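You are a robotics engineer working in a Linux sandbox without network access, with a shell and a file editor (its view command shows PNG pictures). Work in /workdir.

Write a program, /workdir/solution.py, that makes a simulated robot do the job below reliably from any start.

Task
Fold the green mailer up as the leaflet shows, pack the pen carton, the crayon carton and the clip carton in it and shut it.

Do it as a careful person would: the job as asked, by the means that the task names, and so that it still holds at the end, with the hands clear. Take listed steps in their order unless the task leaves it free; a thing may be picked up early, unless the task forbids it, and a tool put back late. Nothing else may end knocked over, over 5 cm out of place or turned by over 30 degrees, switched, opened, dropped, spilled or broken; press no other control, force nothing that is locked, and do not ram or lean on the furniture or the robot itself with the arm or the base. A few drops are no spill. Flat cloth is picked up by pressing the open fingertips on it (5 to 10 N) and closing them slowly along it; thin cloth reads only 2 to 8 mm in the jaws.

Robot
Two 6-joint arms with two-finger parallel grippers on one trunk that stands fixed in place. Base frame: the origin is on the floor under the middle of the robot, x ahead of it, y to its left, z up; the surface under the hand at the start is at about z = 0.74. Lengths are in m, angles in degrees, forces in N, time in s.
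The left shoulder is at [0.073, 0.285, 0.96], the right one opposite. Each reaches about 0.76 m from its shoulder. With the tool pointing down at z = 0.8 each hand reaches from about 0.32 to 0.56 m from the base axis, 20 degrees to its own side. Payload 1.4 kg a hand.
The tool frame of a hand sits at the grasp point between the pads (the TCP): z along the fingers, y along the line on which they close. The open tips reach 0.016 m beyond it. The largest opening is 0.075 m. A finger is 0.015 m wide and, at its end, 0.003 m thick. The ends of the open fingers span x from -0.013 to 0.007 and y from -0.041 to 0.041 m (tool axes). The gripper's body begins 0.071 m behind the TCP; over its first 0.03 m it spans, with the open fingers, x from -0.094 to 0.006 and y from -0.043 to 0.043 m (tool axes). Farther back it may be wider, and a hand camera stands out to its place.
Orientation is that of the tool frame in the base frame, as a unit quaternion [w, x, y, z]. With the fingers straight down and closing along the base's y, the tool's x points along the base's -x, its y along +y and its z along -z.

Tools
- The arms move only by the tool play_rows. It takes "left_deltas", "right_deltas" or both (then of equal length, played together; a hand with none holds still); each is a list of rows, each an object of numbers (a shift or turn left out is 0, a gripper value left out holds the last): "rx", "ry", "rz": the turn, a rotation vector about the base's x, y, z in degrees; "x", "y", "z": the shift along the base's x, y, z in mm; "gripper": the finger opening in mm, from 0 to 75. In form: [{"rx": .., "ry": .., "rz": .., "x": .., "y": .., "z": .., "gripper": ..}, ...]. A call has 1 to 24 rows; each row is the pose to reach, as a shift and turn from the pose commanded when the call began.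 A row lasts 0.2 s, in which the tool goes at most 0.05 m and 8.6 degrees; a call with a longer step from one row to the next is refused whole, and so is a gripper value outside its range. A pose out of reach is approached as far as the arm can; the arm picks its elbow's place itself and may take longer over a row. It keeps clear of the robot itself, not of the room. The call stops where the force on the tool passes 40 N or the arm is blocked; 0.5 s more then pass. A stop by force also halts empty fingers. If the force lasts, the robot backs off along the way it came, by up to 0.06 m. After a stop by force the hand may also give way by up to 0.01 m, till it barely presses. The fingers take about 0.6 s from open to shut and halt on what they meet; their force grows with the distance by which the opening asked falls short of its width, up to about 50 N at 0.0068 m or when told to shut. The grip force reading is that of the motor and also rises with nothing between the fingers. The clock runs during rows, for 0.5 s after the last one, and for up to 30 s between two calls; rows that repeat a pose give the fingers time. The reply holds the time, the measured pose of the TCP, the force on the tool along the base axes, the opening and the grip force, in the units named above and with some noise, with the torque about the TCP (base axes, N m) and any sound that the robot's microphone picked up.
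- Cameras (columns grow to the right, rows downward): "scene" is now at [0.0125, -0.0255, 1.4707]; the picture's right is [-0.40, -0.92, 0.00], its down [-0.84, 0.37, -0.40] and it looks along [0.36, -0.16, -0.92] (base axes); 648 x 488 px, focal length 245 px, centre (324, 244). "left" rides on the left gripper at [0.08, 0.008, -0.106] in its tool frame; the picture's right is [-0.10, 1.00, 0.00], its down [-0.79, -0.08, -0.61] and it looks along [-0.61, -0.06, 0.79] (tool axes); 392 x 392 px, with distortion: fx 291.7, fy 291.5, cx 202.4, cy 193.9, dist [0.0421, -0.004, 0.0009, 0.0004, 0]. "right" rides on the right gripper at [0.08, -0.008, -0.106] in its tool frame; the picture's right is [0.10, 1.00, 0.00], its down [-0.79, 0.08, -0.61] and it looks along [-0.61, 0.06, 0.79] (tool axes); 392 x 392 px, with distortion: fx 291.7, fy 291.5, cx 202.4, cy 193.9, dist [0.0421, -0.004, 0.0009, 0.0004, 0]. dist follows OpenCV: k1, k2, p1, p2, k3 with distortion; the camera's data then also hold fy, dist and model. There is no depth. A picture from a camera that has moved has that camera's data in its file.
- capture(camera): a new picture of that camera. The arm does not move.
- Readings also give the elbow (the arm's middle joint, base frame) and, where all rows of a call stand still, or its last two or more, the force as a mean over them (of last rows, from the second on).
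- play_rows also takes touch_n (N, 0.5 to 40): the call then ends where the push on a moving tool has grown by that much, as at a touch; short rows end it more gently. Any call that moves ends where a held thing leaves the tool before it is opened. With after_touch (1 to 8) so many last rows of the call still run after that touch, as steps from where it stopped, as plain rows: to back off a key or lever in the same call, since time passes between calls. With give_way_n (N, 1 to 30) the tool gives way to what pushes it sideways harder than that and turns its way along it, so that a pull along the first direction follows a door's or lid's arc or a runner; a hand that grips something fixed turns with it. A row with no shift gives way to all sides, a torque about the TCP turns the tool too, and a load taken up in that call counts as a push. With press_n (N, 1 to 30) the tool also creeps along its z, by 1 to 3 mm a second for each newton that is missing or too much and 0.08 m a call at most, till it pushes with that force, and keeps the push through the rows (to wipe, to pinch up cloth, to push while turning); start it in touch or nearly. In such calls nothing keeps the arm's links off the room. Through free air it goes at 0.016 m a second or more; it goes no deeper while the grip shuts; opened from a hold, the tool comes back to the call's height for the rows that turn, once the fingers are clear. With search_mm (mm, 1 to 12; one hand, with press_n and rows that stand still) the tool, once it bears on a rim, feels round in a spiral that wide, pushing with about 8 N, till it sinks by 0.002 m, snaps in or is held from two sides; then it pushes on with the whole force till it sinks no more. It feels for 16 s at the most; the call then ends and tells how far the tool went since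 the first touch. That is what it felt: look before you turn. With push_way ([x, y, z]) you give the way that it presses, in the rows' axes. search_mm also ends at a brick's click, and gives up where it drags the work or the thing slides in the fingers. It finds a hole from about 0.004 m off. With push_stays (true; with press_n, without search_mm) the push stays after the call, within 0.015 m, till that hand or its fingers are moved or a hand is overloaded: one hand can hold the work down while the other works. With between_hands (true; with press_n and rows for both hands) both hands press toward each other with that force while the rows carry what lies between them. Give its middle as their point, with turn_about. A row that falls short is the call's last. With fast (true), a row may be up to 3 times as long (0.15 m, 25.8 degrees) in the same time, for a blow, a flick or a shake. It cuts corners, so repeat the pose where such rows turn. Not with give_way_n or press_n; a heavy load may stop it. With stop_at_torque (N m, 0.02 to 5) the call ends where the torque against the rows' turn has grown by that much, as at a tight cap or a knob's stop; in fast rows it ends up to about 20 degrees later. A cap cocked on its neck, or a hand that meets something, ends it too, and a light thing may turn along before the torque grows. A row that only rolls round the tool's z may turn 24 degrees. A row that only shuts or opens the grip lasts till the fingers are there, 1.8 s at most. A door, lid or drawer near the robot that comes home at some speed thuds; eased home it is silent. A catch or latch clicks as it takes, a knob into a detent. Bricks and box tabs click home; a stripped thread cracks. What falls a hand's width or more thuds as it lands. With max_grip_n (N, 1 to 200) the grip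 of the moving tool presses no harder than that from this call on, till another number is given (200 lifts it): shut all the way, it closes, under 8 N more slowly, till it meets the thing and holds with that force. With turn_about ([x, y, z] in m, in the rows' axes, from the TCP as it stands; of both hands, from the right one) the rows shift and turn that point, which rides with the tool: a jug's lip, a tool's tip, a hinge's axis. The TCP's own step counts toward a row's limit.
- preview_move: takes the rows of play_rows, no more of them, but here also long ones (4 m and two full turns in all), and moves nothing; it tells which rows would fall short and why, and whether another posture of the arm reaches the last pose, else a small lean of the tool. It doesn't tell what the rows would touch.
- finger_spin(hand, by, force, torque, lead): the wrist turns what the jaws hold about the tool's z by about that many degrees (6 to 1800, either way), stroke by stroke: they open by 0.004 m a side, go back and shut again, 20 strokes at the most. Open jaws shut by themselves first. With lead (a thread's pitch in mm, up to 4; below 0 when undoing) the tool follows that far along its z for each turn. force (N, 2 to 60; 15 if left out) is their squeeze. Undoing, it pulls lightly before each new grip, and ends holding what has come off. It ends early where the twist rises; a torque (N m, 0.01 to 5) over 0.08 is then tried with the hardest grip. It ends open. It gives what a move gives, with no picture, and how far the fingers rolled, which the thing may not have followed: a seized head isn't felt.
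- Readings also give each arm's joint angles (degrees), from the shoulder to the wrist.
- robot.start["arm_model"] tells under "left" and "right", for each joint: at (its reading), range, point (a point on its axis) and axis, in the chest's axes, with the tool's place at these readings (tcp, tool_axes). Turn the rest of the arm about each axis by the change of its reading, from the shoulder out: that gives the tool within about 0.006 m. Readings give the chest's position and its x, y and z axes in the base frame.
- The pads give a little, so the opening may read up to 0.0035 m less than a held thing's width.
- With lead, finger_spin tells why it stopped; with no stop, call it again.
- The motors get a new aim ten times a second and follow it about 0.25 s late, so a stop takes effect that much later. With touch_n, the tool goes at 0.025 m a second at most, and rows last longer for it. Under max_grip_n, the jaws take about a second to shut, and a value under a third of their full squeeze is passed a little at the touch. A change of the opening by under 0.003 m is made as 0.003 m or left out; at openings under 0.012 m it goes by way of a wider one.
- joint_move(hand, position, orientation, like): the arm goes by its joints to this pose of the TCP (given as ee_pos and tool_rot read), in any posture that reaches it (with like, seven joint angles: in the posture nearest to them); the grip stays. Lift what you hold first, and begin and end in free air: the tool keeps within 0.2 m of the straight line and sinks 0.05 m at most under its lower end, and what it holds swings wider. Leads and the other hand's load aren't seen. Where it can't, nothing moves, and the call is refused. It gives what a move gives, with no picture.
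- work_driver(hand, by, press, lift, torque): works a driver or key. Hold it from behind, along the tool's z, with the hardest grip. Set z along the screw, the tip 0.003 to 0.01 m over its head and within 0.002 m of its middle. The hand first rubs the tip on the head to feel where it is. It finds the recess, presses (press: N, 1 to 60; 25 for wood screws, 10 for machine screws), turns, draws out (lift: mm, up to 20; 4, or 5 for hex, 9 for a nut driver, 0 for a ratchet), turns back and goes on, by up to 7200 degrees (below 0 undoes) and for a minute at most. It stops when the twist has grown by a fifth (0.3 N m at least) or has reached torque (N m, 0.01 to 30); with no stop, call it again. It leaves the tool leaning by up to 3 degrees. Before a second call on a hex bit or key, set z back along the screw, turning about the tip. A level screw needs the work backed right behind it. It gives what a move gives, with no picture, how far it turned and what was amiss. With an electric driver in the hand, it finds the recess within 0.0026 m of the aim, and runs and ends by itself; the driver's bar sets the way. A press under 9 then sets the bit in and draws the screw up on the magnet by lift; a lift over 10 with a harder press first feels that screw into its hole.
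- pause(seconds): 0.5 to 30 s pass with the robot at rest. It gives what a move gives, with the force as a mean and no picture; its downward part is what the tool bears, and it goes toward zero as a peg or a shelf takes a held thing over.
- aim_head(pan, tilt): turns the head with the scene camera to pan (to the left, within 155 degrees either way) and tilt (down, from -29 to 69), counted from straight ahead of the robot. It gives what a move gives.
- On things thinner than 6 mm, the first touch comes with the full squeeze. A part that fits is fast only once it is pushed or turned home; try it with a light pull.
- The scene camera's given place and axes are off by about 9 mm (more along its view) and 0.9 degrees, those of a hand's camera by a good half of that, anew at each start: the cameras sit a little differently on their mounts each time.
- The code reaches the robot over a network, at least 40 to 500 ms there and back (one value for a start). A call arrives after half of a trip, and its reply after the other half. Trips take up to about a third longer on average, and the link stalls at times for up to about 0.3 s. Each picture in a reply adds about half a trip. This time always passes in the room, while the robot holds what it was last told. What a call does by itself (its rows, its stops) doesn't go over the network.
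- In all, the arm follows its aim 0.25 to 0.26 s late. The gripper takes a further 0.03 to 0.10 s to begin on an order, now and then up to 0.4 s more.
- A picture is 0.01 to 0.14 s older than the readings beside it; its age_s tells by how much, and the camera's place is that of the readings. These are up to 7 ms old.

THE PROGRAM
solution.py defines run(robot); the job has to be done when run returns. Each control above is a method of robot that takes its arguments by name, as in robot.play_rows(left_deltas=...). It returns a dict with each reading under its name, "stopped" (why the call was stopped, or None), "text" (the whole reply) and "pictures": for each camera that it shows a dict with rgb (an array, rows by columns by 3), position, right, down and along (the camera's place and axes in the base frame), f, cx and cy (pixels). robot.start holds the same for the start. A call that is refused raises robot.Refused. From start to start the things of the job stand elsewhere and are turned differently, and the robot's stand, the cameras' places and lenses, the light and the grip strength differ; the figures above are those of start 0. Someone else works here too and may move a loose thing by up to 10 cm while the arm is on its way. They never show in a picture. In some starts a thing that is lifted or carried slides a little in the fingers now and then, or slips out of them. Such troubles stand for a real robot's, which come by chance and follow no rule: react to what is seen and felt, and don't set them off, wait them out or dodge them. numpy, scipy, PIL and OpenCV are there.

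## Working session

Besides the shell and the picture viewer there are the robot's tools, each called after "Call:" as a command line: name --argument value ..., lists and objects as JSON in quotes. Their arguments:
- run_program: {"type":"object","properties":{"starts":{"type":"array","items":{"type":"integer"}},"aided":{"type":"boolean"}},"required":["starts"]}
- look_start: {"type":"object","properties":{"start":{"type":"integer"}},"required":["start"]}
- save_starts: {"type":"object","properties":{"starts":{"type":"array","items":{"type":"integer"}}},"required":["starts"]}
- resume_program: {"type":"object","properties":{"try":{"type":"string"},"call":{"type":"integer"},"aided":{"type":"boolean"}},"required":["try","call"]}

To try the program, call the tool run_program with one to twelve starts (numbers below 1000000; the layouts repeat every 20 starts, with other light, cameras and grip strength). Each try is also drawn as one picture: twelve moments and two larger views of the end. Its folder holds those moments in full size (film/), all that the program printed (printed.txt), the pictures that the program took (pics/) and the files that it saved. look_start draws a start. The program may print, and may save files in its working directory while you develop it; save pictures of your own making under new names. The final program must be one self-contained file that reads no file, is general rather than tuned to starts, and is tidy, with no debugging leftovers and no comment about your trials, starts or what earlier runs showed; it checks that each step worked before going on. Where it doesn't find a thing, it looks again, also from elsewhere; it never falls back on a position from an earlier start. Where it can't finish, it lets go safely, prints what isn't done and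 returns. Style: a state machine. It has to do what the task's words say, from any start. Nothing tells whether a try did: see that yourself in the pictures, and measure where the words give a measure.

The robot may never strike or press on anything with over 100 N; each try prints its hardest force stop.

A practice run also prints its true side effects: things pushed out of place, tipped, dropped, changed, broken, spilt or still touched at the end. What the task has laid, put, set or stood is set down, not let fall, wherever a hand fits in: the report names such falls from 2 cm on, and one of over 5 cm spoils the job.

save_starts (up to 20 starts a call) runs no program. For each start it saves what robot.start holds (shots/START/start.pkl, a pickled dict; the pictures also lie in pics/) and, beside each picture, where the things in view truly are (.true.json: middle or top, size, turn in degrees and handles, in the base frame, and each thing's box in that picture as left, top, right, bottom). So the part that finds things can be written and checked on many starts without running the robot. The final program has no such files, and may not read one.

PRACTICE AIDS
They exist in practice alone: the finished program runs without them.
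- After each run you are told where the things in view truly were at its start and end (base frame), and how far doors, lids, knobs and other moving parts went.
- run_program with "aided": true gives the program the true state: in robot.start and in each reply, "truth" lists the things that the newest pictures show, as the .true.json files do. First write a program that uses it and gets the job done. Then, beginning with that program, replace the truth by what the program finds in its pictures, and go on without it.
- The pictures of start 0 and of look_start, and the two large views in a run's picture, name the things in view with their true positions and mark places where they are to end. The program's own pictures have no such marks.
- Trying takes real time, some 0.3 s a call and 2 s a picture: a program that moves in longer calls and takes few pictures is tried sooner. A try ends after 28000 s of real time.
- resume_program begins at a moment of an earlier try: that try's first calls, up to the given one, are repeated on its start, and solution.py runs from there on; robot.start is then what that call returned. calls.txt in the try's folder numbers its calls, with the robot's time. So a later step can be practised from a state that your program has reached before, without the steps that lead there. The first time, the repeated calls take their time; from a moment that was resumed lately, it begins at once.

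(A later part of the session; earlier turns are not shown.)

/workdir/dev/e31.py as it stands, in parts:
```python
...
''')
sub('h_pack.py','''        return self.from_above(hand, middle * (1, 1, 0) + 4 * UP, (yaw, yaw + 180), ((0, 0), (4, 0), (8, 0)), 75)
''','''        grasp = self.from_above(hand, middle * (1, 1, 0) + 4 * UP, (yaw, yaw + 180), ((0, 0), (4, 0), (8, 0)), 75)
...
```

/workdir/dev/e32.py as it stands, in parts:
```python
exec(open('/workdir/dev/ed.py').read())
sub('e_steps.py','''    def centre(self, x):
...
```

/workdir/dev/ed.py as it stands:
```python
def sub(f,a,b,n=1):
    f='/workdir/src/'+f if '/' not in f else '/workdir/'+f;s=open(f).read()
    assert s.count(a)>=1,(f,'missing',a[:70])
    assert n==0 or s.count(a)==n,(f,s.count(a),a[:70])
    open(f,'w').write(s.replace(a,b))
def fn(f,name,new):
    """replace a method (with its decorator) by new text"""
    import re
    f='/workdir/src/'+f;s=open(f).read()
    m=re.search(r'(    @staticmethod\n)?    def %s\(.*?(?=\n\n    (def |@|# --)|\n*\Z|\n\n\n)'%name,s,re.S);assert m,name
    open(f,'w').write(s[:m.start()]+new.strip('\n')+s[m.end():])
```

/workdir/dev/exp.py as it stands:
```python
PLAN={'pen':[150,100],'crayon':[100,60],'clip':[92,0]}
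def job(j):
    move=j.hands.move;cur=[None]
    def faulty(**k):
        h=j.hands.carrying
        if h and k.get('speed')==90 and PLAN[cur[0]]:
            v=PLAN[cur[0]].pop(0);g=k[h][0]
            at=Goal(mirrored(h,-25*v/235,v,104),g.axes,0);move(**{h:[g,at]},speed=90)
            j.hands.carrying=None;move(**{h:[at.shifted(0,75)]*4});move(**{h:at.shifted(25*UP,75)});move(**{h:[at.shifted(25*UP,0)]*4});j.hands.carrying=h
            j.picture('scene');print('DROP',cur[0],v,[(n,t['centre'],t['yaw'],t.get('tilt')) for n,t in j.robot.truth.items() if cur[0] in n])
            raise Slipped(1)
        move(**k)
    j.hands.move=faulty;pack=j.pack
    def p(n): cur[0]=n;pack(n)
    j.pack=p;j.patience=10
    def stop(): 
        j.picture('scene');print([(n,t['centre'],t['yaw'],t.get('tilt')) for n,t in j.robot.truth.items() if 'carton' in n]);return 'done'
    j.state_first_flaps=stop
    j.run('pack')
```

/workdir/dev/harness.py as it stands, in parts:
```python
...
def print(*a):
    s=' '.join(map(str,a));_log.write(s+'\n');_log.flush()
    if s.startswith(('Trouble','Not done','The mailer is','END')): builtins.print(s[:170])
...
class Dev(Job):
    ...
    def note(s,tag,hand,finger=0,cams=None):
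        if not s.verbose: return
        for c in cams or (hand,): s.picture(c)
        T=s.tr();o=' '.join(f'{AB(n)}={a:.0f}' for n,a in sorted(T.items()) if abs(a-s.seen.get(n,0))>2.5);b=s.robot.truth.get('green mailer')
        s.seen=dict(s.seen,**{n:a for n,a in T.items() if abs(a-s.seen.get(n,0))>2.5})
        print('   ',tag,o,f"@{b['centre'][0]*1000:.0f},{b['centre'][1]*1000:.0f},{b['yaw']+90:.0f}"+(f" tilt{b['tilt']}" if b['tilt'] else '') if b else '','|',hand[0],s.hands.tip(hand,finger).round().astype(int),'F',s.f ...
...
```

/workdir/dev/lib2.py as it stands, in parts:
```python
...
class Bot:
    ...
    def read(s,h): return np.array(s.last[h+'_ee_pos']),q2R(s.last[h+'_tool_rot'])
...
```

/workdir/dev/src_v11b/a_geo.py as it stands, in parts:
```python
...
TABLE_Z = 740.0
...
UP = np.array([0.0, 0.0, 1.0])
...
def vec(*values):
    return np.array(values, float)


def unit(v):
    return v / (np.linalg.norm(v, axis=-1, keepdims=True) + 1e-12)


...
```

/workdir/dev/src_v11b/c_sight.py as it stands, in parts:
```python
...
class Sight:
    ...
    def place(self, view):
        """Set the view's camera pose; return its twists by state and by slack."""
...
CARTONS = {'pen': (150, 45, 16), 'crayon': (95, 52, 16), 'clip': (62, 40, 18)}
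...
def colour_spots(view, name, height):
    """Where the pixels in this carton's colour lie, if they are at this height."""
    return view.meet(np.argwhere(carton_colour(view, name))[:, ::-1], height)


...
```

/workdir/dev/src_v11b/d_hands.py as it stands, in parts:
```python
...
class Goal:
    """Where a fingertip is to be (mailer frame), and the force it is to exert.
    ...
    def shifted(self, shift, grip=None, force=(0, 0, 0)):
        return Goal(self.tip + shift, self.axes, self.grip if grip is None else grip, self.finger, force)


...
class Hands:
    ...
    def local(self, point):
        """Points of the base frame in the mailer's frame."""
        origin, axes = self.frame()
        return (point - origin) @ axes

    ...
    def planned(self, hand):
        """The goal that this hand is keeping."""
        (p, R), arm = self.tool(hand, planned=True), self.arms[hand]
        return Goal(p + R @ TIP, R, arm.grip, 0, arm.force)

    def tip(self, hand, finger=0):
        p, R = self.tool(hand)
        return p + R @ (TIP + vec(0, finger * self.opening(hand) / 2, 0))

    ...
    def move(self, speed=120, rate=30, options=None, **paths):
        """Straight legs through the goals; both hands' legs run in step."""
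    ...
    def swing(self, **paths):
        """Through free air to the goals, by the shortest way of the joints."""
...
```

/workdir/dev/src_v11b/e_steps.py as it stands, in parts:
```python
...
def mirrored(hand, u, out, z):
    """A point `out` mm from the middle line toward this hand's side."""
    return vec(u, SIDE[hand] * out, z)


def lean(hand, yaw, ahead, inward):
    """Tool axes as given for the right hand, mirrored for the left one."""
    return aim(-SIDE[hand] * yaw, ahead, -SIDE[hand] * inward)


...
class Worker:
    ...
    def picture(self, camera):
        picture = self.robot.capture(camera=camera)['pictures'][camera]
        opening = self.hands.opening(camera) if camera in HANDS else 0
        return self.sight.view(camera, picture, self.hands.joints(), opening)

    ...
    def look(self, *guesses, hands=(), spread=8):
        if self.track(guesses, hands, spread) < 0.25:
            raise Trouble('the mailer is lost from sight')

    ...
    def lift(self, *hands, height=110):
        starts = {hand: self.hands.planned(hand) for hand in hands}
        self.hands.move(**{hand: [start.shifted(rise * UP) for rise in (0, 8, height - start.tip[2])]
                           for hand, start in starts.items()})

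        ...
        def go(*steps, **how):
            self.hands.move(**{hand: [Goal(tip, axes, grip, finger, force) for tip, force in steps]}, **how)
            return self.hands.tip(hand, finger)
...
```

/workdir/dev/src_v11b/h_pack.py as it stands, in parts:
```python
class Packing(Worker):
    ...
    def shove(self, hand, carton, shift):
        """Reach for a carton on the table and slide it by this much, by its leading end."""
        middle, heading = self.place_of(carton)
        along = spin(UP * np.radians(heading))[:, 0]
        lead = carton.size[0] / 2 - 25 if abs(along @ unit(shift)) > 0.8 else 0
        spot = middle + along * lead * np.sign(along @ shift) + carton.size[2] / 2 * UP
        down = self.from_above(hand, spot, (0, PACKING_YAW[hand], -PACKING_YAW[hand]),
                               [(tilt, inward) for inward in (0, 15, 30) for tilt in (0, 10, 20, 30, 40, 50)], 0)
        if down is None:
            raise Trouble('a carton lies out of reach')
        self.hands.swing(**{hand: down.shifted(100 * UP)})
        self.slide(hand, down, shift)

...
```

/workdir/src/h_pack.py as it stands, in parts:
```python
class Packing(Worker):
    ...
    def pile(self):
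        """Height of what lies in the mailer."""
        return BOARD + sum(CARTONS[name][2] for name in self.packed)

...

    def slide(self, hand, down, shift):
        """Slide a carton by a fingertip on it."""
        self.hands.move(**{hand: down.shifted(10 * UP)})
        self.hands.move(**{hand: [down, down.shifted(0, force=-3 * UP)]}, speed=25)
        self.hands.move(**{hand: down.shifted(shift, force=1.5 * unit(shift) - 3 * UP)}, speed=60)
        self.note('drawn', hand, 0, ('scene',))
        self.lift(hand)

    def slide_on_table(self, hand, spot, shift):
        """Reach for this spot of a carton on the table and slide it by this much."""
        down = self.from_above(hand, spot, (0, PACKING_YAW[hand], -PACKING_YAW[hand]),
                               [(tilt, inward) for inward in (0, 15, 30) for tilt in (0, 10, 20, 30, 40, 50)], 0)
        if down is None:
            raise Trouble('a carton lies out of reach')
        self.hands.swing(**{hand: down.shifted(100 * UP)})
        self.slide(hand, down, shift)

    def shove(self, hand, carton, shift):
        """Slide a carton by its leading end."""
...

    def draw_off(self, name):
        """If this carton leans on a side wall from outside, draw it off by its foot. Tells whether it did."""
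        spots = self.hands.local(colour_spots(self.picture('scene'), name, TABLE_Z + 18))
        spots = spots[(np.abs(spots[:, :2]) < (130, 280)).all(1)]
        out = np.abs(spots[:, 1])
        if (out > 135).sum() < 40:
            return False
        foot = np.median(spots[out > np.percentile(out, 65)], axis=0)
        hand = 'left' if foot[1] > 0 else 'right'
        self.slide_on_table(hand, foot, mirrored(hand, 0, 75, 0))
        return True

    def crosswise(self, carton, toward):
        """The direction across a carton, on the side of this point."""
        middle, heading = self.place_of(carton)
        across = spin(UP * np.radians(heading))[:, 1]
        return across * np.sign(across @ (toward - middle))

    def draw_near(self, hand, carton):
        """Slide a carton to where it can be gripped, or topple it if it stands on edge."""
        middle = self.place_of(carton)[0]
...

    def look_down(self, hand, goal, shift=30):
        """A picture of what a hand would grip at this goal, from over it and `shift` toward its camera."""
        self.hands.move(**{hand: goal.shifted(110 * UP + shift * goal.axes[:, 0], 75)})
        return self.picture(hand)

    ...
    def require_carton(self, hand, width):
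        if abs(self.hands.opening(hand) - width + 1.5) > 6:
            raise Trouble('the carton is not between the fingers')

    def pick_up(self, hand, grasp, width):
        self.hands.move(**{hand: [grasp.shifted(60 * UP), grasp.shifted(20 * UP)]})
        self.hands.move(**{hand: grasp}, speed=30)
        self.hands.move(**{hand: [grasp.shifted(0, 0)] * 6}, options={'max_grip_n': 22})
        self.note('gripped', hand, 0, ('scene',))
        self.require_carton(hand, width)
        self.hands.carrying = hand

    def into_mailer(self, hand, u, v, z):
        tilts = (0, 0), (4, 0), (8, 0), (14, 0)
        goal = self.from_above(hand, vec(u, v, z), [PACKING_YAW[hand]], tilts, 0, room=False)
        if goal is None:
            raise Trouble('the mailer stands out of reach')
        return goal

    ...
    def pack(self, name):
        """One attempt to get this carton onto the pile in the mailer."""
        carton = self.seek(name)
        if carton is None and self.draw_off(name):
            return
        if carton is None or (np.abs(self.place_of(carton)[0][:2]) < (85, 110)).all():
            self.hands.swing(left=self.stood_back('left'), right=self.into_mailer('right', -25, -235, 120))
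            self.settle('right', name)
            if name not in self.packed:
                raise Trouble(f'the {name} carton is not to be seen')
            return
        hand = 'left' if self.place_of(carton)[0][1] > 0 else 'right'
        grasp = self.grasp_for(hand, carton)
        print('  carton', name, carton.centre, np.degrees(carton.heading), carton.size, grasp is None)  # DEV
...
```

```bash
cd /workdir; cat runs/117_start4017/log.txt | cut -c1-200 | head -44; cat dev/lib.py; cat dev/harness.py
```

```text
## pack 355
  L seek  @363,-75,-1 d-7,5,1 0.84
  carton pen [529.7 175.6 748. ] 76.67735748905916 [150.  45.  16.] False
  close [531.2 177.2 748. ] 75.97298535963033
    gripped  @370,-80,-2 | l [163 255   1] F [-1  0  1] g44
    beside  @370,-80,-2 | l [-26 237  30] F [-1  0  4] g44
DROP pen 150 [('pen carton', [0.359, 0.072, 0.791], -92.0, 36)]
Trouble in "pack": what was held has left the fingers
   at ['state_pack', 'p', 'pack', 'put_in', 'faulty']
    bw=89 fw=89 lbe=90 lfe=90 liw=94 low=90 lwt=86 lid=-10 riw=90 rwt=90 @370,-80,-2
## recover 376
  L state_recover lwt=86~90 @363,-76,-0 d-7,4,2 0.73
  L inspect lwt=86~90 @364,-76,-0 d-6,4,2 0.73
## pack 392
  L seek  @364,-76,-0 d-6,4,2 0.78
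    drawn  @375,-100,0 | l [-34 266  10] F [0 0 1] g0
## pack 414
  L seek  @369,-95,2 d-6,5,2 0.73
    drawn  @375,-100,0 | l [-27 286  12] F [0 0 1] g0
## pack 436
  L seek  @369,-95,1 d-6,5,1 0.72
    drawn  @375,-100,0 | l [-26 289  12] F [0 0 0] g0
## pack 458
  L seek  @369,-95,1 d-6,5,1 0.73
    drawn  @376,-103,1 | l [-24 284  16] F [ 0  1 -1] g0
## pack 480
  L seek  @369,-97,2 d-7,6,1 0.89
  carton pen [352.3 112.4 748. ] 92.16711882499254 [150.  45.  16.] True
    drawn  @376,-103,1 | l [-37 347  16] F [ 0  1 -3] g0
## pack 500
  L seek  @369,-97,2 d-7,6,1 0.89
    drawn  @376,-103,1 | l [-48 352  16] F [ 0  1 -2] g0
## pack 522
  L seek  @369,-97,2 d-7,6,1 0.89
  carton pen [326.8 269.  748. ] 92.8365585473719 [150.  45.  16.] False
  close [325.9 272.6 748. ] 92.32267288401422
    gripped  @376,-103,1 | l [-35 372   2] F [ 0  0 -1] g45
    beside  @376,-103,1 | l [-26 236  31] F [0 0 1] g45
DROP pen 100 [('pen carton', [0.365, 0.031, 0.798], -89.0, 44)]
Trouble in "pack": what was held has left the fingers
   at ['state_pack', 'p', 'pack', 'put_in', 'faulty']
    bw=89 fw=89 lbe=90 liw=94 low=90 lwt=86 lid=-10 rfe=90 riw=90 rwt=90 @376,-103,1
## recover 543
  L state_recover lwt=86~90 @369,-98,2 d-7,5,1 0.70
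import glob,pickle,sys
exec(''.join(open(f).read() for f in sorted(glob.glob('/workdir/src/*.py'))))
np.set_printoptions(precision=1,suppress=True,linewidth=170)
def shots(run): return pickle.load(open(glob.glob(f'/workdir/runs/{run}*')[0]+'/shots.pkl','rb'))
def sight_of(s):
    S=Sight.__new__(Sight);S.x,S.cov,S.mount=s['x'].copy(),s['cov'].copy(),s['mount'];return S
def view_of(S,s): return S.view(s['name'],s['pic'],s['joints'],s['grip'].get(s['name'],0))
def truth(s): return {t['name'].replace('green mailer ',''):t for t in s['truth'] or []}
def draw(S,v,size=450,crop=None,mask=True):
    S.place(v);im=np.clip(v.rgb,0,255).astype(np.uint8).copy()
    if mask: im[v.mask>0]=im[v.mask>0]*0.7+np.array([60,0,0])
    k=3;im=cv2.resize(im,None,fx=k,fy=k,interpolation=cv2.INTER_CUBIC)
    for p in v.project(S.shape().edges()[0]):
        if np.abs(p).max()<3000: cv2.circle(im,tuple(((p+0.5)*k).astype(int).tolist()),1,(255,0,255),-1)
    if v.name=='scene':
        c=(v.project(vec(S.pose[0]+40,S.pose[1],760))*k).astype(int);r=int(v.focal[0]*0.45*k)
        im=im[max(c[1]-r,0):c[1]+r,max(c[0]-r,0):c[0]+r]
    return cv2.resize(im,(size,size),interpolation=cv2.INTER_AREA)
def sheet(ims,cols=4,name='a'):
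    h=ims[0].shape[0];w=ims[0].shape[1];W=np.zeros((-(-len(ims)//cols)*h,min(cols,len(ims))*w,3),np.uint8)
    for i,im in enumerate(ims): W[i//cols*h:i//cols*h+h,i%cols*w:i%cols*w+w]=im
    cv2.imwrite(f'/workdir/v/{name}.png',W[...,::-1])
import pickle,builtins
_log=open('log.txt','w')
def print(*a):
    s=' '.join(map(str,a));_log.write(s+'\n');_log.flush()
    if s.startswith(('Trouble','Not done','The mailer is','END')): builtins.print(s[:170])
np.set_printoptions(precision=1,suppress=True,linewidth=170)
class Count:
    def __init__(s,r): s.r=r;s.n=0;s.start=r.start;s.Refused=r.Refused;s.truth={};s.log=[]
    def __getattr__(s,k):
        def f(**kw):
            s.n+=1;r=getattr(s.r,k)(**kw)
            if k=='capture':
                for t in r.get('truth',[]): s.truth[t['name'].replace('green mailer ','')]=t
            elif k!='preview_move':
                s.truth={}
                odd={a:b for a,b in r.items() if a not in s.start and 'allow' not in a and 'mean' not in a and 'pressing' not in a and a not in('truth','stops so far','stopped','text','pictures')}
                if odd: print('  !!',s.n,str(odd)[:230])
            return r
        return f
AB=lambda n:''.join(w[0] for w in n.split()) if n!='lid' else 'lid'
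class Dev(Job):
    states={};shots=[];verbose=True
    def ckpt(s,name):
        d={k:v for k,v in vars(s).items() if k not in('robot','sight','hands','neighbours') and not callable(v)}
        name+='+'*sum(k.rstrip('+')==name for k in s.states)
        s.states[name]=pickle.dumps(dict(n=s.robot.n,sight=vars(s.sight),arms={h:vars(a) for h,a in s.hands.arms.items()},reply=dict(s.hands.reply,pictures=None,truth=None),job=d))
        pickle.dump(s.states,open('states.pkl','wb'))
    def picture(s,c):
        r=s.robot.capture(camera=c);p=r['pictures'][c];j=s.hands.joints()
        s.shots.append(dict(n=s.robot.n,name=c,pic=p,joints=j,truth=r.get('truth'),x=s.sight.x.copy(),cov=s.sight.cov.copy(),mount=s.sight.mount,grip={h:s.hands.opening(h) for h in HANDS}))
        return s.sight.view(c,p,j,s.hands.opening(c) if c in HANDS else 0)
    def note_trouble(s,e):
        import traceback;print('   at',[f.name for f in traceback.extract_tb(e.__traceback__)][1:])
        for c in ('scene','left','right'): s.picture(c)
        print('   ',s.tline());s.troubles=getattr(s,'troubles',0)+1
        if s.troubles>s.patience: raise KeyboardInterrupt
    patience=4
    def tr(s): return {n:t['now'] for n,t in s.robot.truth.items() if 'now' in t}
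    def tline(s):
        b=s.robot.truth.get('green mailer')
        return ' '.join(f'{AB(n)}={a:.0f}' for n,a in sorted(s.tr().items()) if abs(a)>1.5)+(f" @{b['centre'][0]*1000:.0f},{b['centre'][1]*1000:.0f},{b['yaw']+90:.0f}"+(f" tilt{b['tilt']}" if b['tilt'] else '') if b else '')
    def note(s,tag,hand,finger=0,cams=None):
        if not s.verbose: return
        for c in cams or (hand,): s.picture(c)
        T=s.tr();o=' '.join(f'{AB(n)}={a:.0f}' for n,a in sorted(T.items()) if abs(a-s.seen.get(n,0))>2.5);b=s.robot.truth.get('green mailer')
        s.seen=dict(s.seen,**{n:a for n,a in T.items() if abs(a-s.seen.get(n,0))>2.5})
        print('   ',tag,o,f"@{b['centre'][0]*1000:.0f},{b['centre'][1]*1000:.0f},{b['yaw']+90:.0f}"+(f" tilt{b['tilt']}" if b['tilt'] else '') if b else '','|',hand[0],s.hands.tip(hand,finger).round().astype(int),'F',s.felt(hand).round().astype(int),f'g{s.hands.opening(hand):.0f}')
    def felt(s,hand):
        H=s.hands;q=read_joints(H.reply,hand);qc=inverse(hand,*H.arms[hand].cmd,q)[0];p,R,P,A=forward(hand,q)
        w=1/(JOINT_DRAG*JOINT_STIFFNESS);J=np.cross(A,p+R@TIP-P)
        return H.frame()[1].T@np.linalg.lstsq(J*w[:,None],(qc-q)*JOINT_STIFFNESS*w,rcond=None)[0]
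    def track(s,*guesses,**kw):
        import sys
        f=Job.track(s,*guesses,**kw);T=s.tr();E=s.sight.angles;b=s.robot.truth.get('green mailer')
        o=' '.join(f'{AB(n)}={T[n]:.0f}'+(f'~{E[n]:.0f}' if abs(T[n]-E[n])>3.5 else '') for n in sorted(T) if abs(T[n]-E[n])>3.5 or abs(T[n]-s.seen.get(n,0))>2.5)
        s.seen=dict(s.seen,**{n:a for n,a in T.items() if abs(a-s.seen.get(n,0))>2.5});P=s.sight.pose*[1,1,57.3]
        d=P-(b['centre'][0]*1000,b['centre'][1]*1000,b['yaw']+90) if b else P*0
        print('  L '+sys._getframe(1+(sys._getframe(1).f_code.co_name=='look')).f_code.co_name,o,f'@{P[0]:.0f},{P[1]:.0f},{P[2]:.0f} d{d[0]:.0f},{d[1]:.0f},{d[2]:.0f} {f:.2f}'+(f" tilt{b['tilt']}" if b and b['tilt'] else ''))
        return f
    seen={}
def run(robot):
    r=Count(robot)
    if STATE:
        d=pickle.loads(STATE);r.n=d['n'];r.start=dict(d['reply'],pictures=robot.start.get('pictures'))
        j=Dev.__new__(Dev);j.robot=r;j.sight=Sight.__new__(Sight);vars(j.sight).update(d['sight']);j.hands=Hands(r,j.sight);j.visits=Counter();j.neighbours=[];j.grasps_tried=Counter();vars(j).update(d['job'])
        for h in HANDS: vars(j.hands.arms[h]).update(d['arms'][h])
    else: j=Dev(r)
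    try: job(j)
    except Trouble as e:
        import traceback;print('TROUBLE',e,[f.name for f in traceback.extract_tb(e.__traceback__)][3:])
        for c in ('scene','left','right'): j.picture(c)
        print(j.tline())
    except KeyboardInterrupt: print('END of patience')
    finally:
        print('END',r.n,j.tline())
        pickle.dump(j.shots,open('shots.pkl','wb'))
```

```bash
cd /workdir; cp dev/src_v11b/h_pack.py src/h_pack.py; cat > /tmp/e.py <<'EOF'
exec(open('dev/ed.py').read())
sub('h_pack.py','''    def look_down(self''','''    def draw_off(self, name):
        """If this carton leans on a side wall from outside, draw it off by its foot. Tells whether it did."""
        spots = self.hands.local(colour_spots(self.picture('scene'), name, TABLE_Z + 25))
        spots = spots[(np.abs(spots[:, :2]) < (130, 280)).all(1)]
        out = np.abs(spots[:, 1])
        if (out > 135).sum() < 40:
            return False
        foot = np.median(spots[out > np.percentile(out, 65)], axis=0)
        hand = 'left' if foot[1] > 0 else 'right'
        grasp, away = Goal(foot - 17 * UP, lean(hand, 90, 0, 25), 75), mirrored(hand, 0, 100, 0)
        self.hands.swing(**{hand: grasp.shifted(away / 2 + 110 * UP)})
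        self.hands.move(**{hand: grasp}, speed=50)
        self.hands.move(**{hand: [grasp.shifted(0, 0)] * 6}, options={'max_grip_n': 8})
        self.hands.move(**{hand: grasp.shifted(away, 0)}, speed=50)
        self.note('off', hand, 0, ('scene',))
        self.hands.move(**{hand: [grasp.shifted(away)] * 4}, options={'max_grip_n': 200})
        self.lift(hand)
        return True

    def look_down(self''')
sub('h_pack.py','''        if carton is None or (np.abs(self.place_of''','''        if carton is None and self.draw_off(name):
            return
        if carton is None or (np.abs(self.place_of''')
EOF
python3 /tmp/e.py; python3 dev/mk2.py exp 115_start4017 pack
```

```text
resume 115_start4017 355
```

Call:
resume_program --try "115_start4017" --call 355 --aided true

```text
start 4017: the program ran to its end; ended at 825 s after 308 calls; force stops 0; side effects: pk clips was dropped, not set down; clip carton was let fall 8 cm into its place; picture: runs/118_start4017/film.png
truly, at the start (base frame, m): green mailer middle [0.393, -0.077, 0.741], turned -90.0 degrees; pen carton middle [0.544, 0.161, 0.748], turned -101.0 degrees; green mailer inside top [0.397, -0.077, 0.743], turned -90.0 degrees; crayon carton middle [0.435, 0.24, 0.748], turned -90.0 degrees; clip carton middle [0.405, -0.431, 0.749], turned -60.0 degrees; green mailer left front ear middle [0.3, 0.047, 0.741], turned to -0.0 degrees (shut 90.0, open 0.0); green mailer left wall top middle [0.392, 0.102, 0.741], turned to 0.0 degrees (shut 90.0, open 0.0); green mailer left outer wall middle [0.392, 0.063, 0.741], turned to -0.0 degrees (shut 90.0, open 0.0); green mailer left inner wall middle [0.392, 0.142, 0.741], turned to 0.0 degrees (shut 90.0, open 0.0); green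 mailer left back ear middle [0.484, 0.048, 0.741], turned to 0.0 degrees (shut 90.0, open 0.0); green mailer front wall middle [0.3, -0.078, 0.741], turned to 0.0 degrees (shut 90.0, open 0.0); green mailer right front ear middle [0.302, -0.203, 0.741], turned to -0.0 degrees (shut 90.0, open 0.0); green mailer right outer wall middle [0.393, -0.218, 0.741], turned to -0.0 degrees (shut 90.0, open 0.0); green mailer right wall top middle [0.394, -0.257, 0.741], turned to 0.0 degrees (shut 90.0, open 0.0); green mailer back wall middle [0.486, -0.077, 0.741], turned to -0.0 degrees (shut 90.0, open 0.0); green mailer right inner wall middle [0.394, -0.297, 0.741], turned to 0.0 degrees (shut 90.0, open 0.0)
truly, at the end (base frame, m): green mailer middle [0.379, -0.075, 0.741], turned -92.0 degrees; pen carton middle [0.382, -0.07, 0.751], turned -92.0 degrees; green mailer inside top [0.383, -0.075, 0.743], turned -92.0 degrees; crayon carton middle [0.37, -0.017, 0.795], turned -92.0 degrees; clip carton middle [0.362, -0.145, 0.774], turned -92.0 degrees; green mailer right lid wing middle [0.435, -0.195, 0.869], turned to 17.4 degrees (shut 90.0, open 0.0); green mailer left lid wing middle [0.452, 0.041, 0.868], turned to 1.2 degrees (shut 90.0, open 0.0); green mailer right wall top middle [0.375, -0.175, 0.815], turned to 89.5 degrees (shut 90.0, open 0.0); green mailer left wall top middle [0.383, 0.025, 0.815], turned to 86.0 degrees (shut 90.0, open 0.0); green mailer right outer wall middle [0.375, -0.178, 0.778], turned to 89.6 degrees (shut 90.0, open 0.0); green mailer left front ear middle [0.352, 0.026, 0.777], turned to 89.5 degrees (shut 90.0, open 0.0); green mailer left outer wall middle [0.383, 0.028, 0.778], turned to 89.6 degrees (shut 90.0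, open 0.0); green mailer right inner wall middle [0.375, -0.171, 0.779], turned to 89.9 degrees (shut 90.0, open 0.0); green mailer left inner wall middle [0.383, 0.021, 0.779], turned to 93.5 degrees (shut 90.0, open 0.0); green mailer right back ear middle [0.407, -0.176, 0.777], turned to 89.6 degrees (shut 90.0, open 0.0); green mailer left back ear middle [0.415, 0.024, 0.777], turned to 89.5 degrees (shut 90.0, open 0.0)
truly, parts that move: green mailer left front ear turns from 90 (shut) to 0 (open) degrees: -0 at the start, -0 to 89.6 on the way, 89.5 at the end; green mailer left wall top turns from 90 (shut) to 0 (open) degrees: 0 at the start, 0 to 86 on the way, 86 at the end; green mailer left outer wall turns from 90 (shut) to 0 (open) degrees: -0 at the start, -0 to 89.6 on the way, 89.6 at the end; green mailer left inner wall turns from 90 (shut) to 0 (open) degrees: 0 at the start, 0 to 93.5 on the way, 93.5 at the end; green mailer left back ear turns from 90 (shut) to 0 (open) degrees: 0 at the start, 0 to 89.6 on the way, 89.5 at the end; green mailer front wall turns from 90 (shut) to 0 (open) degrees: 0 at the start, 0 to 89.4 on the way, 89.4 at the end; green mailer right front ear turns from 90 (shut) to 0 (open) degrees: -0 at the start, -0 to 89.6 on the way, 89.6 at the end; green mailer right outer wall turns from 90 (shut) to 0 (open) degrees: -0 at the start, -0 to 89.6 on the way, 89.6 at the end
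Trouble in "pack": what was held has left the fingers
Trouble in "pack": what was held has left the fingers
Trouble in "pack": what was held has left the fingers
Trouble in "pack": what was held has left the fingers
The mailer is folded, packed and shut.
END 663 lbe=90 lfe=90 liw=94 low=90 lwt=86 rbe=90 riw=90 rlw=17 row=90 rwt=90 @379,-75,-2
```

```bash
cd /workdir; cat runs/118_start4017/log.txt | cut -c1-200 | grep -v "^  L \|^##\|   at \|bw=" | head -70
```

```text
  carton pen [529.7 175.6 748. ] 76.67738639352639 [150.  45.  16.] False
  close [531.1 177.3 748. ] 75.92988711198451
    gripped  @370,-80,-2 | l [162 256   0] F [-1  0  2] g45
    beside  @370,-80,-2 | l [-27 237  30] F [-1  0  3] g45
DROP pen 150 [('pen carton', [0.358, 0.074, 0.79], -92.0, 35)]
Trouble in "pack": what was held has left the fingers
    off  @370,-82,-1 | l [-31 283   6] F [0 1 4] g45
  carton pen [334.5 163.2 748. ] 90.11709436876195 [150.  45.  16.] False
  close [336.5 164.8 748. ] 89.65838389407757
    gripped  @370,-82,-1 | l [-30 243   1] F [0 0 0] g45
    beside  @370,-82,-1 | l [-26 236  30] F [-1  0  3] g45
DROP pen 100 [('pen carton', [0.363, 0.067, 0.792], -91.0, 37)]
Trouble in "pack": what was held has left the fingers
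    off  @369,-83,-1 | l [-24 277   6] F [-1  1  4] g45
  carton pen [340.2 161.4 748. ] 91.36677347764522 [150.  45.  16.] False
  close [342.4 162.8 748. ] 90.70676343165476
    gripped  @369,-83,-1 | l [-22 241   2] F [ 0  0 -1] g44
    beside  @369,-83,-1 | l [-26 236  31] F [0 0 1] g44
    down  @369,-81,-1 | l [0 3 7] F [ 0  0 -4] g44
  inside pen 6326 [-19.3 -74.6  26.5  76.1]
  carton crayon [429.7 287.6 748. ] 90.59543041509079 [95. 52. 16.] False
  close [430.3 292.2 748. ] 89.42942991699067
    gripped  @369,-81,-1 | l [ 67 369   2] F [0 0 0] g52
    beside  @369,-81,-1 | l [-28 237  30] F [-1  0  3] g52
DROP crayon 100 [('crayon carton', [0.361, 0.02, 0.824], -92.0, 4)]
Trouble in "pack": what was held has left the fingers
  inside crayon 690 [-56.1 105.8  14.3 119.9]
    drawn lid=-13 @375,-92,-1 | r [ -1 -98  29] F [ 0 -1 -1] g0
  inside crayon 2789 [-42.2  31.6  22.5 119.4]
    drawn  @375,-91,-2 | r [ -3 -64  28] F [0 0 0] g0
  inside crayon 4222 [-45.    4.4  21.  119.2]
  carton clip [ 407.1 -425.1  749. ] 118.56856185730044 [62. 40. 18.] False
  close [ 406.3 -426.4  749. ] 121.8433171564678
    gripped  @375,-91,-2 | r [  36 -341    2] F [ 0  0 -1] g40
    beside  @375,-91,-2 | r [ -26 -235   31] F [0 0 1] g40
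DROP clip 92 [('clip carton', [0.357, -0.161, 0.775], -86.0, 123)]
Trouble in "pack": what was held has left the fingers
  inside clip 6479 [-40.3 -90.4   4.1 -42.4]
    drawn  @379,-75,-2 | r [ 3 49 49] F [ 0  1 -1] g0
  inside clip 5095 [-33.2 -73.    8.6 -28.1]
[('pen carton', [0.382, -0.07, 0.751], -92.0, 0), ('crayon carton', [0.37, -0.017, 0.795], -92.0, 39), ('clip carton', [0.362, -0.145, 0.774], -92.0, 120)]
The mailer is folded, packed and shut.
END 663 lbe=90 lfe=90 liw=94 low=90 lwt=86 rbe=90 riw=90 rlw=17 row=90 rwt=90 @379,-75,-2
```

```bash
cd /workdir; cat > /tmp/e.py <<'EOF'
exec(open('dev/ed.py').read())
fn('h_pack.py','settle','''    def push_off_wall(self, hand, place):
        """Push a carton that rests on a side wall's top into the mailer."""
        u, side = np.clip(place[0], -24, 15), np.sign(place[1])
        outside, inside = (self.into_mailer(hand, u, side * out, 84) for out in (175, 45))
        self.hands.move(**{hand: [inside.shifted(40 * UP), outside.shifted(40 * UP), outside]})
        self.hands.move(**{hand: [inside, inside.shifted(40 * UP)]}, speed=50)

    def settle(self, hand, name):
        """See if the carton lies in the mailer, and slide it clear of where the lid's flaps go."""
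        top = self.pile() + CARTONS[name][2]
        for nudges_left in (3, 2, 1, 0):
            view = self.look_down(hand, self.into_mailer(hand, 0, 0, 4))
            spots = self.hands.local(colour_spots(view, name, TABLE_Z + top))[:, :2]
            spots = spots[(np.abs(spots) < (70, 130)).all(1)]
            if len(spots) < 400:
                break
            ends = np.percentile(spots, (0.5, 99.5), axis=0)
            middle = ends.mean(0)
            print('  inside', name, len(spots), ends.ravel())  # DEV
            if np.abs(ends[:, 1]).max() > 118:
                self.push_off_wall(hand, middle)
            elif (np.abs(ends - (4, 0)) < (48, 86)).all() or not nudges_left:
                self.packed.append(name)
                break
            else:
                down = self.into_mailer(hand, *np.clip(middle, (-24, -20), (24, 20)), top)
                self.hands.move(**{hand: down.shifted((110 - top) * UP)})
                self.slide(hand, down, vec(2 - middle[0], -middle[1], 0))
            self.look()
        self.hands.move(**{hand: Goal(mirrored(hand, -25, 235, 120), self.hands.planned(hand).axes, 75)})
''')
sub('dev/exp.py',"'pen':[150,100]","'pen':[70]")
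sub('dev/exp.py',"    j.state_first_flaps=stop\n","")
EOF
python3 /tmp/e.py; python3 dev/mk2.py exp 115_start4017 pack
```

```text
resume 115_start4017 355
```

Call:
resume_program --try "115_start4017" --call 355 --aided true

```text
start 4017: the program ran to its end; ended at 1064 s after 497 calls; force stops 0; side effects: pk crayons was dropped, not set down; pk clips was dropped, not set down; pen carton was let fall 5 cm into its place; crayon carton was let fall 5 cm into its place; clip carton was let fall 6 cm into its place; picture: runs/119_start4017/film.png
truly, at the start (base frame, m): green mailer middle [0.393, -0.077, 0.741], turned -90.0 degrees; pen carton middle [0.544, 0.161, 0.748], turned -101.0 degrees; green mailer inside top [0.397, -0.077, 0.743], turned -90.0 degrees; crayon carton middle [0.435, 0.24, 0.748], turned -90.0 degrees; clip carton middle [0.405, -0.431, 0.749], turned -60.0 degrees; green mailer left front ear middle [0.3, 0.047, 0.741], turned to -0.0 degrees (shut 90.0, open 0.0); green mailer left wall top middle [0.392, 0.102, 0.741], turned to 0.0 degrees (shut 90.0, open 0.0); green mailer left outer wall middle [0.392, 0.063, 0.741], turned to -0.0 degrees (shut 90.0, open 0.0); green mailer left inner wall middle [0.392, 0.142, 0.741], turned to 0.0 degrees (shut 90.0, open 0.0); green mailer left back ear middle [0.484, 0.048, 0.741], turned to 0.0 degrees (shut 90.0, open 0.0); green mailer front wall middle [0.3, -0.078, 0.741], turned to 0.0 degrees (shut 90.0, open 0.0); green mailer right front ear middle [0.302, -0.203, 0.741], turned to -0.0 degrees (shut 90.0, open 0.0); green mailer right outer wall middle [0.393, -0.218, 0.741], turned to -0.0 degrees (shut 90.0, open 0.0); green mailer right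 wall top middle [0.394, -0.257, 0.741], turned to 0.0 degrees (shut 90.0, open 0.0); green mailer back wall middle [0.486, -0.077, 0.741], turned to -0.0 degrees (shut 90.0, open 0.0); green mailer right inner wall middle [0.394, -0.297, 0.741], turned to 0.0 degrees (shut 90.0, open 0.0)
truly, at the end (base frame, m): green mailer middle [0.384, -0.068, 0.741], turned -82.0 degrees; crayon carton middle [0.379, -0.036, 0.767], turned -83.0 degrees; green mailer right wall top middle [0.398, -0.167, 0.815], turned to 89.1 degrees (shut 90.0, open 0.0); green mailer right lid wing middle [0.394, -0.16, 0.796], turned to 89.1 degrees (shut 90.0, open 0.0); green mailer right outer wall middle [0.398, -0.171, 0.778], turned to 89.6 degrees (shut 90.0, open 0.0); green mailer left wall top middle [0.37, 0.031, 0.815], turned to 85.8 degrees (shut 90.0, open 0.0); green mailer left lid wing middle [0.369, 0.023, 0.796], turned to 89.1 degrees (shut 90.0, open 0.0); green mailer left outer wall middle [0.37, 0.035, 0.778], turned to 89.6 degrees (shut 90.0, open 0.0); green mailer tuck flap middle [0.331, -0.075, 0.798], turned to 97.9 degrees (shut 90.0, open 0.0); green mailer lid middle [0.385, -0.068, 0.823], turned to 80.5 degrees (shut 90.0, open 0.0); green mailer front wall middle [0.328, -0.076, 0.778], turned to 89.4 degrees (shut 90.0, open 0.0); green mailer back wall middle [0.439, -0.06, 0.778], turned to 90.7 degrees (shut 90.0, open 0.0); sealed card mailer middle [0.593, -0.48, 0.744], turned -93.0 degrees; yellow t-shirt middle [0.528, 0.53, 0.772], its own corners (two of the hem, then the upper outer ends) [[0.449, 0.525, 0.741], [0.521, 0.533, 0.741], [0.577, 0.431, 0.741], [0.473, 0.606, 0.741]], the middle of its top edge [0.612, 0.507, 0.745], 21%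 lying open
truly, parts that move: green mailer left front ear turns from 90 (shut) to 0 (open) degrees: -0 at the start, -0 to 89.5 on the way, 89.5 at the end; green mailer left wall top turns from 90 (shut) to 0 (open) degrees: 0 at the start, 0 to 86 on the way, 85.8 at the end; green mailer left outer wall turns from 90 (shut) to 0 (open) degrees: -0 at the start, -0 to 89.6 on the way, 89.6 at the end; green mailer left inner wall turns from 90 (shut) to 0 (open) degrees: 0 at the start, 0 to 93.5 on the way, 93.5 at the end; green mailer left back ear turns from 90 (shut) to 0 (open) degrees: 0 at the start, 0 to 89.6 on the way, 89.6 at the end; green mailer front wall turns from 90 (shut) to 0 (open) degrees: 0 at the start, 0 to 89.7 on the way, 89.4 at the end; green mailer right front ear turns from 90 (shut) to 0 (open) degrees: -0 at the start, -0 to 89.6 on the way, 89.6 at the end; green mailer right outer wall turns from 90 (shut) to 0 (open) degrees: -0 at the start, -0 to 89.6 on the way, 89.6 at the end
Trouble in "pack": what was held has left the fingers
Trouble in "pack": what was held has left the fingers
Trouble in "pack": what was held has left the fingers
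Trouble in "pack": what was held has left the fingers
Trouble in "press lid": the lid stands at only 80 degrees
Trouble in "press lid": the lid stands at only 81 degrees
Trouble in "press lid": the lid stands at only 80 degrees
Trouble in "press lid": the lid stands at only 81 degrees
Not done: the lid is not shut.
END 852
```

```bash
cd /workdir; cat runs/119_start4017/log.txt | cut -c1-200 | grep -v "^  L \|   at \|bw=" | head -48
```

```text
## pack 355
  carton pen [530.  175.3 748. ] 76.9963990616501 [150.  45.  16.] False
  close [531.  177.5 748. ] 75.89279814402221
    gripped  @370,-80,-2 | l [162 257   0] F [-1  0  1] g45
    beside  @370,-80,-2 | l [-27 237  30] F [-1  0  2] g45
DROP pen 70 [('pen carton', [0.365, -0.014, 0.799], -91.0, 42)]
Trouble in "pack": what was held has left the fingers
## recover 376
## pack 392
  inside pen 3060 [-44.    5.7  15.3 128.9]
  inside pen 5294 [-26.1 -57.9  19.4  93.7]
    drawn  @374,-95,-2 | r [ 3 -1 19] F [ 1 -1 -3] g0
  inside pen 5360 [-25.9 -57.3  19.5  93.1]
    drawn  @379,-109,-2 | r [ 1  1 19] F [ 1 -2 -4] g0
  inside pen 5549 [-25.7 -58.4  20.   92.5]
## pack 435
  carton crayon [429.7 288.  748. ] 90.2484937452111 [95. 52. 16.] False
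  close [430.2 292.5 748. ] 89.29196363476626
    gripped  @379,-109,-2 | l [ 49 397   2] F [ 0  0 -1] g52
    beside  @379,-109,-2 | l [-27 236  30] F [-1  0  2] g52
DROP crayon 100 [('crayon carton', [0.388, 0.028, 0.784], -85.0, 57)]
Trouble in "pack": what was held has left the fingers
## recover 456
## pack 472
    off  @379,-110,-2 | l [-10 246   8] F [0 1 2] g52
## pack 495
  carton crayon [364.9 118.7 748. ] 90.17573623657992 [95. 52. 16.] True
    drawn  @379,-110,-2 | l [-40 319  15] F [ 0  1 -2] g0
## pack 515
  carton crayon [338.8 192.4 748. ] 87.43094631021256 [95. 52. 16.] False
  close [340.2 192.4 748. ] 89.41137995434761
    gripped  @379,-110,-2 | l [-39 297   2] F [ 0  0 -1] g52
    beside  @379,-110,-2 | l [-27 236  30] F [0 0 1] g52
DROP crayon 60 [('crayon carton', [0.373, -0.052, 0.795], -93.0, 39)]
Trouble in "pack": what was held has left the fingers
## recover 536
## pack 552
  inside crayon 3807 [-47.   15.7  18.5 129.2]
  inside crayon 3786 [-34.6  -8.2  17.9  94.2]
    drawn  @384,-137,-4 | r [  2 -23  34] F [ 0 -2 -2] g0
  inside crayon 4018 [-30.4 -20.4  22.1  81.4]
## pack 586
  carton clip [ 407.  -424.5  749. ] 118.89894143115092 [62. 40. 18.] False
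  close [ 406.5 -426.4  749. ] 121.72772447789437
    gripped  @384,-137,-4 | r [  42 -295    3] F [ 0  0 -2] g39
    beside  @384,-137,-4 | r [ -26 -235   31] F [0 0 1] g39
DROP clip 92 [('clip carton', [0.371, -0.188, 0.768], -94.0, 180)]
Trouble in "pack": what was held has left the fingers
```

```bash
cd /workdir; cat runs/119_start4017/log.txt | cut -c1-170 | sed -n '/DROP clip/,$p' | head -60; sed -n 1,45p src/b_model.py; grep -h -A1 "inside" runs/11[0-5]_*/log.txt runs/10[0-9]_*/log.txt 2>/dev/null | grep -c drawn;  grep -h "inside" runs/115_*/log.txt | awk '{$1="";print}' | cut -c1-50 | paste - - -
```

```text
DROP clip 92 [('clip carton', [0.371, -0.188, 0.768], -94.0, 180)]
Trouble in "pack": what was held has left the fingers
   at ['state_pack', 'p', 'pack', 'put_in', 'faulty']
    bw=89 fw=89 liw=93 low=90 lwt=86 lid=-10 rbe=90 riw=90 rlw=17 row=90 rwt=90 @384,-137,-4
## recover 608
  L state_recover lwt=86~90 @379,-131,-3 d-5,6,1 0.80
  L inspect lwt=86~90 @379,-131,-3 d-5,6,1 0.80
## pack 624
  L seek  @379,-131,-3 d-5,6,1 0.79
  inside clip 6358 [-26.9 -83.2   9.6 -26.7]
## pack 631
  L inspect lwt=86~90 @379,-131,-3 d-5,6,1 0.79
## first flaps 635
  L approach lwt=86~90 @379,-131,-3 d-5,6,1 0.78
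    gripped  @392,-48,-4 tilt1 | l [ 69  78 132] F [ 0  2 -3] g2
  L grip_lid lwt=86~90 @386,-41,-2 d-6,7,2 0.80 tilt1
    rolled tf=96 @393,-45,-3 tilt1 | r [ 39 -65 187] F [ 2  2 -3] g2
  L bend_tuck lwt=86~90 tf=49 @388,-38,-1 d-6,6,2 0.82 tilt1
      a67/65+0.0 tf=74 @393,-43,-4 tilt1 | r [ 28 -23 211] F [-1  0  1] g50
      a86/85+-0.6 tf=92 @393,-43,-4 tilt1 | r [ 22 -23 195] F [-1  0 -3] g50
      a105/104+-1.0 tf=111 @393,-43,-4 tilt1 | r [ 23 -24 178] F [ 0  0 -3] g50
      a120/123+-1.5 tf=125 @394,-44,-3 tilt1 | r [ 30 -25 167] F [ 1  1 -4] g50
  L press_tuck lwt=86~90 tf=65~60 @386,-37,-2 d-7,6,1 0.83 tilt1
  L push_round lwt=86~90 rlw=33 tf=65~60 @387,-37,-2 d-6,6,1 0.80 tilt1
     tip [-5.5  1.4 -1.7]
  L push_round lwt=86~90 rlw=55 tf=64~60 @385,-36,-3 d-7,6,1 0.80
     tip [-0.9  1.3 -1.9]
  L push_round lwt=86~90 rlw=82 tf=64~60 @385,-36,-3 d-6,6,2 0.79
     tip [-1.3  2.4 -0.4]
  L push_round lwt=86~90 rlw=112 tf=64~60 @385,-36,-3 d-7,6,1 0.79
     tip [-2.4  1.3 -0.3]
  L push_round lwt=86~90 rlw=147 tf=64~59 @386,-37,-2 d-7,5,2 0.80
     tip [2.1 1.9 0.7]
    pinched rlw=163 @393,-42,-4 | r [ 58 -59 135] F [0 0 0] g14
  L fold_wing lwt=86~90 rlw=89 tf=64~60 @386,-37,-2 d-7,5,1 0.85
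    regrip tf=59 @394,-42,-3 | r [ 47 -65 203] F [ 0  1 -4] g2
  L leave_lid lwt=86~90 tf=60~55 @387,-37,-2 d-7,5,1 0.81
## last flap 692
  L push_round llw=28 lwt=86~90 tf=61~56 @384,-35,-2 d-7,6,2 0.80
     tip [ 1.7 -2.2 -2. ]
  L push_round llw=56 lwt=86~90 tf=61~56 @381,-34,-1 d-7,6,2 0.81
     tip [ 0.2 -2.  -1.1]
  L push_round llw=80 lwt=86~90 tf=61~56 @382,-35,-1 d-7,5,1 0.81
     tip [-1.6 -1.1 -0.9]
  L push_round llw=112 lwt=86~90 tf=61~55 @383,-36,-1 d-7,5,1 0.74
     tip [ 0.6 -0.7  2.1]
  L push_round llw=146 lwt=86~90 tf=61~56 @383,-37,-0 d-7,4,1 0.73
     tip [3.3 0.7 1.5]
    pinched bw=90 llw=165 @388,-41,-2 | l [ 58  61 134] F [0 0 0] g13
  L fold_wing llw=89 lwt=86~90 tf=61~56 @381,-36,-0 d-7,5,2 0.86
    tipped lid=26 @385,-47,0 tilt3 | r [-33 -65 181] F [-1  0 -6] g2
  L inspect lwt=86~90 lid=8 tf=64 @376,-40,0 d-8,5,1 0.71
## shut 721
  L tuck_in llw=89~93 lwt=86~90 lid=15 tf=83 @376,-39,0 d-8,6,1 0.69
  L tuck_in llw=89~94 lwt=86~90 tf=96 @376,-39,0 d-8,6,1 0.73
  L tuck_in llw=89~95 lwt=86~90 lid=19 tf=111~107 @376,-39,0 d-8,6,1 0.69
  L tuck_in llw=89~95 lwt=86~90 lid=25 tf=116 @376,-39,0 d-8,6,1 0.65
  L tuck_in llw=89~93 lwt=86~90 lid=33 @374,-38,2 d-8,6,1 0.79
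  L tuck_in llw=89~93 lwt=86~90 lid=40 @374,-37,4 d-8,7,2 0.75
  L tuck_in llw=89~95 lwt=86~90 lid=49 @374,-36,5 d-8,7,1 0.78
# ---------------------------------------------------------------- the mailer

BOARD = 3.0


def cut_pattern():
    """Panel name -> (parent, point on its hinge, hinge axis, outline when flat)."""
    notch = [(-129.3 + 10 * np.sin(a), 10 * np.cos(a)) for a in np.linspace(0, np.pi, 5)]
    corner = [(285, 87), (295, 84.3), (302.3, 77), (305, 67)]
    panels = {
        'base': (None, None, None, [(-56.5, -103.4), (56.5, -103.4), (56.5, 103.4), (-56.5, 103.4)]),
        'front wall': ('base', (-56.5, 0), (0, 1),
                       [(-56.5, -100), (-56.5, 100), (-129.3, 100)] + notch + [(-129.3, -100)]),
        'back wall': ('base', (56.5, 0), (0, -1), [(56.5, -100), (129.5, -100), (129.5, 100), (56.5, 100)]),
        'lid': ('back wall', (129.5, 0), (0, -1), [(129.5, -92), (239.3, -92), (239.3, 92), (129.5, 92)]),
        'tuck flap': ('lid', (239.3, 0), (0, -1),
                      [(239.3, -87)] + [(u, -v) for u, v in corner] + corner[::-1] + [(239.3, 87)]),
    }
    ear = [(59.5, 100), (126.7, 100), (126.7, 126.5), (111.3, 150.8), (62.5, 150.8), (59.5, 147)]
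    wing = [(132, 92), (233, 92), (210, 154.5), (178.5, 154.5), (158, 138), (143, 120), (135, 104)]
    flaps = {
        'front ear': ('front wall', 100, [(-u, v) for u, v in ear]),
        'back ear': ('back wall', 100, ear),
        'outer wall': ('base', 103.4, [(-57.3, 103.4), (57.3, 103.4), (57.3, 176.4), (-57.3, 176.4)]),
        'wall top': ('{} outer wall', 176.4, [(-53, 176.4), (53, 176.4), (53, 183.1), (-53, 183.1)]),
        'inner wall': ('{} wall top', 183.1, [(-53, 183.1), (53, 183.1), (49.7, 252), (-49.7, 252)]),
        'lid wing': ('lid', 92, wing),
    }
    for side, s in SIDE.items():
        for name, (parent, hinge, outline) in flaps.items():
            panels[f'{side} {name}'] = (parent.format(side), (0, s * hinge), (s, 0),
                                        [(u, s * v) for u, v in outline])
    return panels


PANELS = cut_pattern()
NAMES = list(PANELS)
HINGES = NAMES[1:]


def fold_frames(angles):
    """Panel name -> (R, t) from flat coordinates to the mailer's frame."""
    frames = {'base': (np.eye(3), np.zeros(3))}
    for name in HINGES:
        parent, point, axis, _ = PANELS[name]
0
 pen 6139 [-15.8 -85.8 32.4 65.8]	 crayon 5377 [-21.8 -52.8 32.4 45.8]	 clip 2784 [-19.2 -36.6 22.1 32.4]
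 pen 5511 [-22.3 -76.4 23.7 75.5]	 crayon 4777 [-27.3 -48.6 26.3 50.9]	 clip 2850 [-22.3 -37.6 19.1 30.2]
 pen 6399 [-24.2 -79. 22.1 74.7]	 crayon 5600 [-30.6 -50.1 23. 50.5]	 clip 2905 [-18.6 -36.6 21.7 30.4]
 pen 5143 [-19.7 -75.8 25.9 74.3]	 crayon 4826 [-24.6 -49.1 28.4 48.8]	 clip 2993 [-17.3 -36.8 23. 30.4]
 pen 6388 [-22.9 -77.1 22.9 74.6]	 crayon 5233 [-28.8 -51. 24.9 49.1]	 clip 3355 [-21. -34.5 19.4 32. ]
 pen 5629 [-17.5 -80.6 28.3 69.9]	 crayon 4982 [-23.3 -48.4 29.9 48.9]	 clip 2828 [-20.5 -36.9 19.8 29.2]
 pen 6165 [-20.1 -75.7 25.4 73.7]	 crayon 5201 [-25.1 -46.7 27.5 51.1]	 clip 2814 [-18.6 -36.3 22.4 30.2]
 pen 5559 [-13.1 -83.5 33.5 68.1]	 crayon 4933 [-20.8 -46.3 32.1 52.5]	 clip 2707 [-18.6 -37.5 22.6 30.2]
 pen 6038 [-21.2 -77.9 24.5 72.4]	 crayon 5110 [-24.5 -48.5 28.1 49.8]	 clip 2901 [-18.3 -36.6 22.2 31.5]
 pen 6342 [-25.2 -76. 20.9 76.7]	 crayon 5025 [-29.1 -53. 24.4 47.7]	 clip 2920 [-20.9 -36.4 19.6 31.2]
```

```bash
cd /workdir; cat > /tmp/e.py <<'EOF'
exec(open('dev/ed.py').read())
sub('h_pack.py','''    def slide(self, hand, down, shift):
        """Slide a carton by a fingertip on it."""
        self.hands.move(**{hand: down.shifted(10 * UP)})
        self.hands.move(**{hand: [down, down.shifted(0, force=-3 * UP)]}, speed=25)
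        self.hands.move(**{hand: down.shifted(shift, force=1.5 * unit(shift) - 3 * UP)}, speed=60)
        self.note('drawn', hand, 0, ('scene',))
        self.lift(hand)

''','')
sub('h_pack.py','''        self.slide(hand, down, shift)

''','''        self.hands.move(**{hand: down.shifted(10 * UP)})
        self.hands.move(**{hand: [down, down.shifted(0, force=-3 * UP)]}, speed=25)
        self.hands.move(**{hand: down.shifted(shift, force=1.5 * unit(shift) - 3 * UP)}, speed=60)
        self.note('drawn', hand, 0, ('scene',))
        self.lift(hand)

''')
sub('h_pack.py','"""Reach for a carton on the table and slide it by this much, by its leading end."""','"""Slide a carton over the table by this much, with a fingertip on its leading end."""')
sub('h_pack.py','''        self.require_carton(hand, width)
        self.hands.carrying = None
        self.hands.move(**{hand: down.shifted(0, force=-2 * UP)}, speed=25)
''','''        self.require_carton(hand, width)
        self.lay_down(hand, down, width)

    def lay_down(self, hand, down, width):
        """Lower the carton till it rests on the pile, and leave it there."""
        self.hands.carrying = None
        self.hands.move(**{hand: down.shifted(0, force=-2 * UP)}, speed=25)
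''')
sub('h_pack.py','''                down = self.into_mailer(hand, *np.clip(middle, (-24, -20), (24, 20)), top)
                self.hands.move(**{hand: down.shifted((110 - top) * UP)})
                self.slide(hand, down, vec(2 - middle[0], -middle[1], 0))
''','''                self.move_to_middle(hand, middle, CARTONS[name][1])
''')
sub('h_pack.py','''    def settle(self, hand, name):
        """See if the carton lies in the mailer, and slide it clear''','''    def move_to_middle(self, hand, place, width):
        """Take a carton that lies at this place in the mailer by its sides, and move it to the middle."""
        grasp = self.into_mailer(hand, *np.clip(place, (-11, -60), (11, 60)), self.pile() + 4)
        down = self.into_mailer(hand, 2, grasp.tip[1] - place[1], grasp.tip[2])
        self.hands.move(**{hand: [grasp.shifted(90 * UP, 72), grasp.shifted(0, 72)]}, speed=50)
        self.hands.move(**{hand: [grasp] * 6}, options={'max_grip_n': 22})
        self.hands.move(**{hand: [grasp.shifted(5 * UP), down.shifted(5 * UP)]}, speed=30)
        self.lay_down(hand, down, width)

    def settle(self, hand, name):
        """See if the carton lies in the mailer, and move it clear''')
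sub('h_pack.py','nudges_left','moves_left',0)
EOF
python3 /tmp/e.py; python3 dev/mk2.py exp 115_start4017 pack
```

```text
resume 115_start4017 355
```

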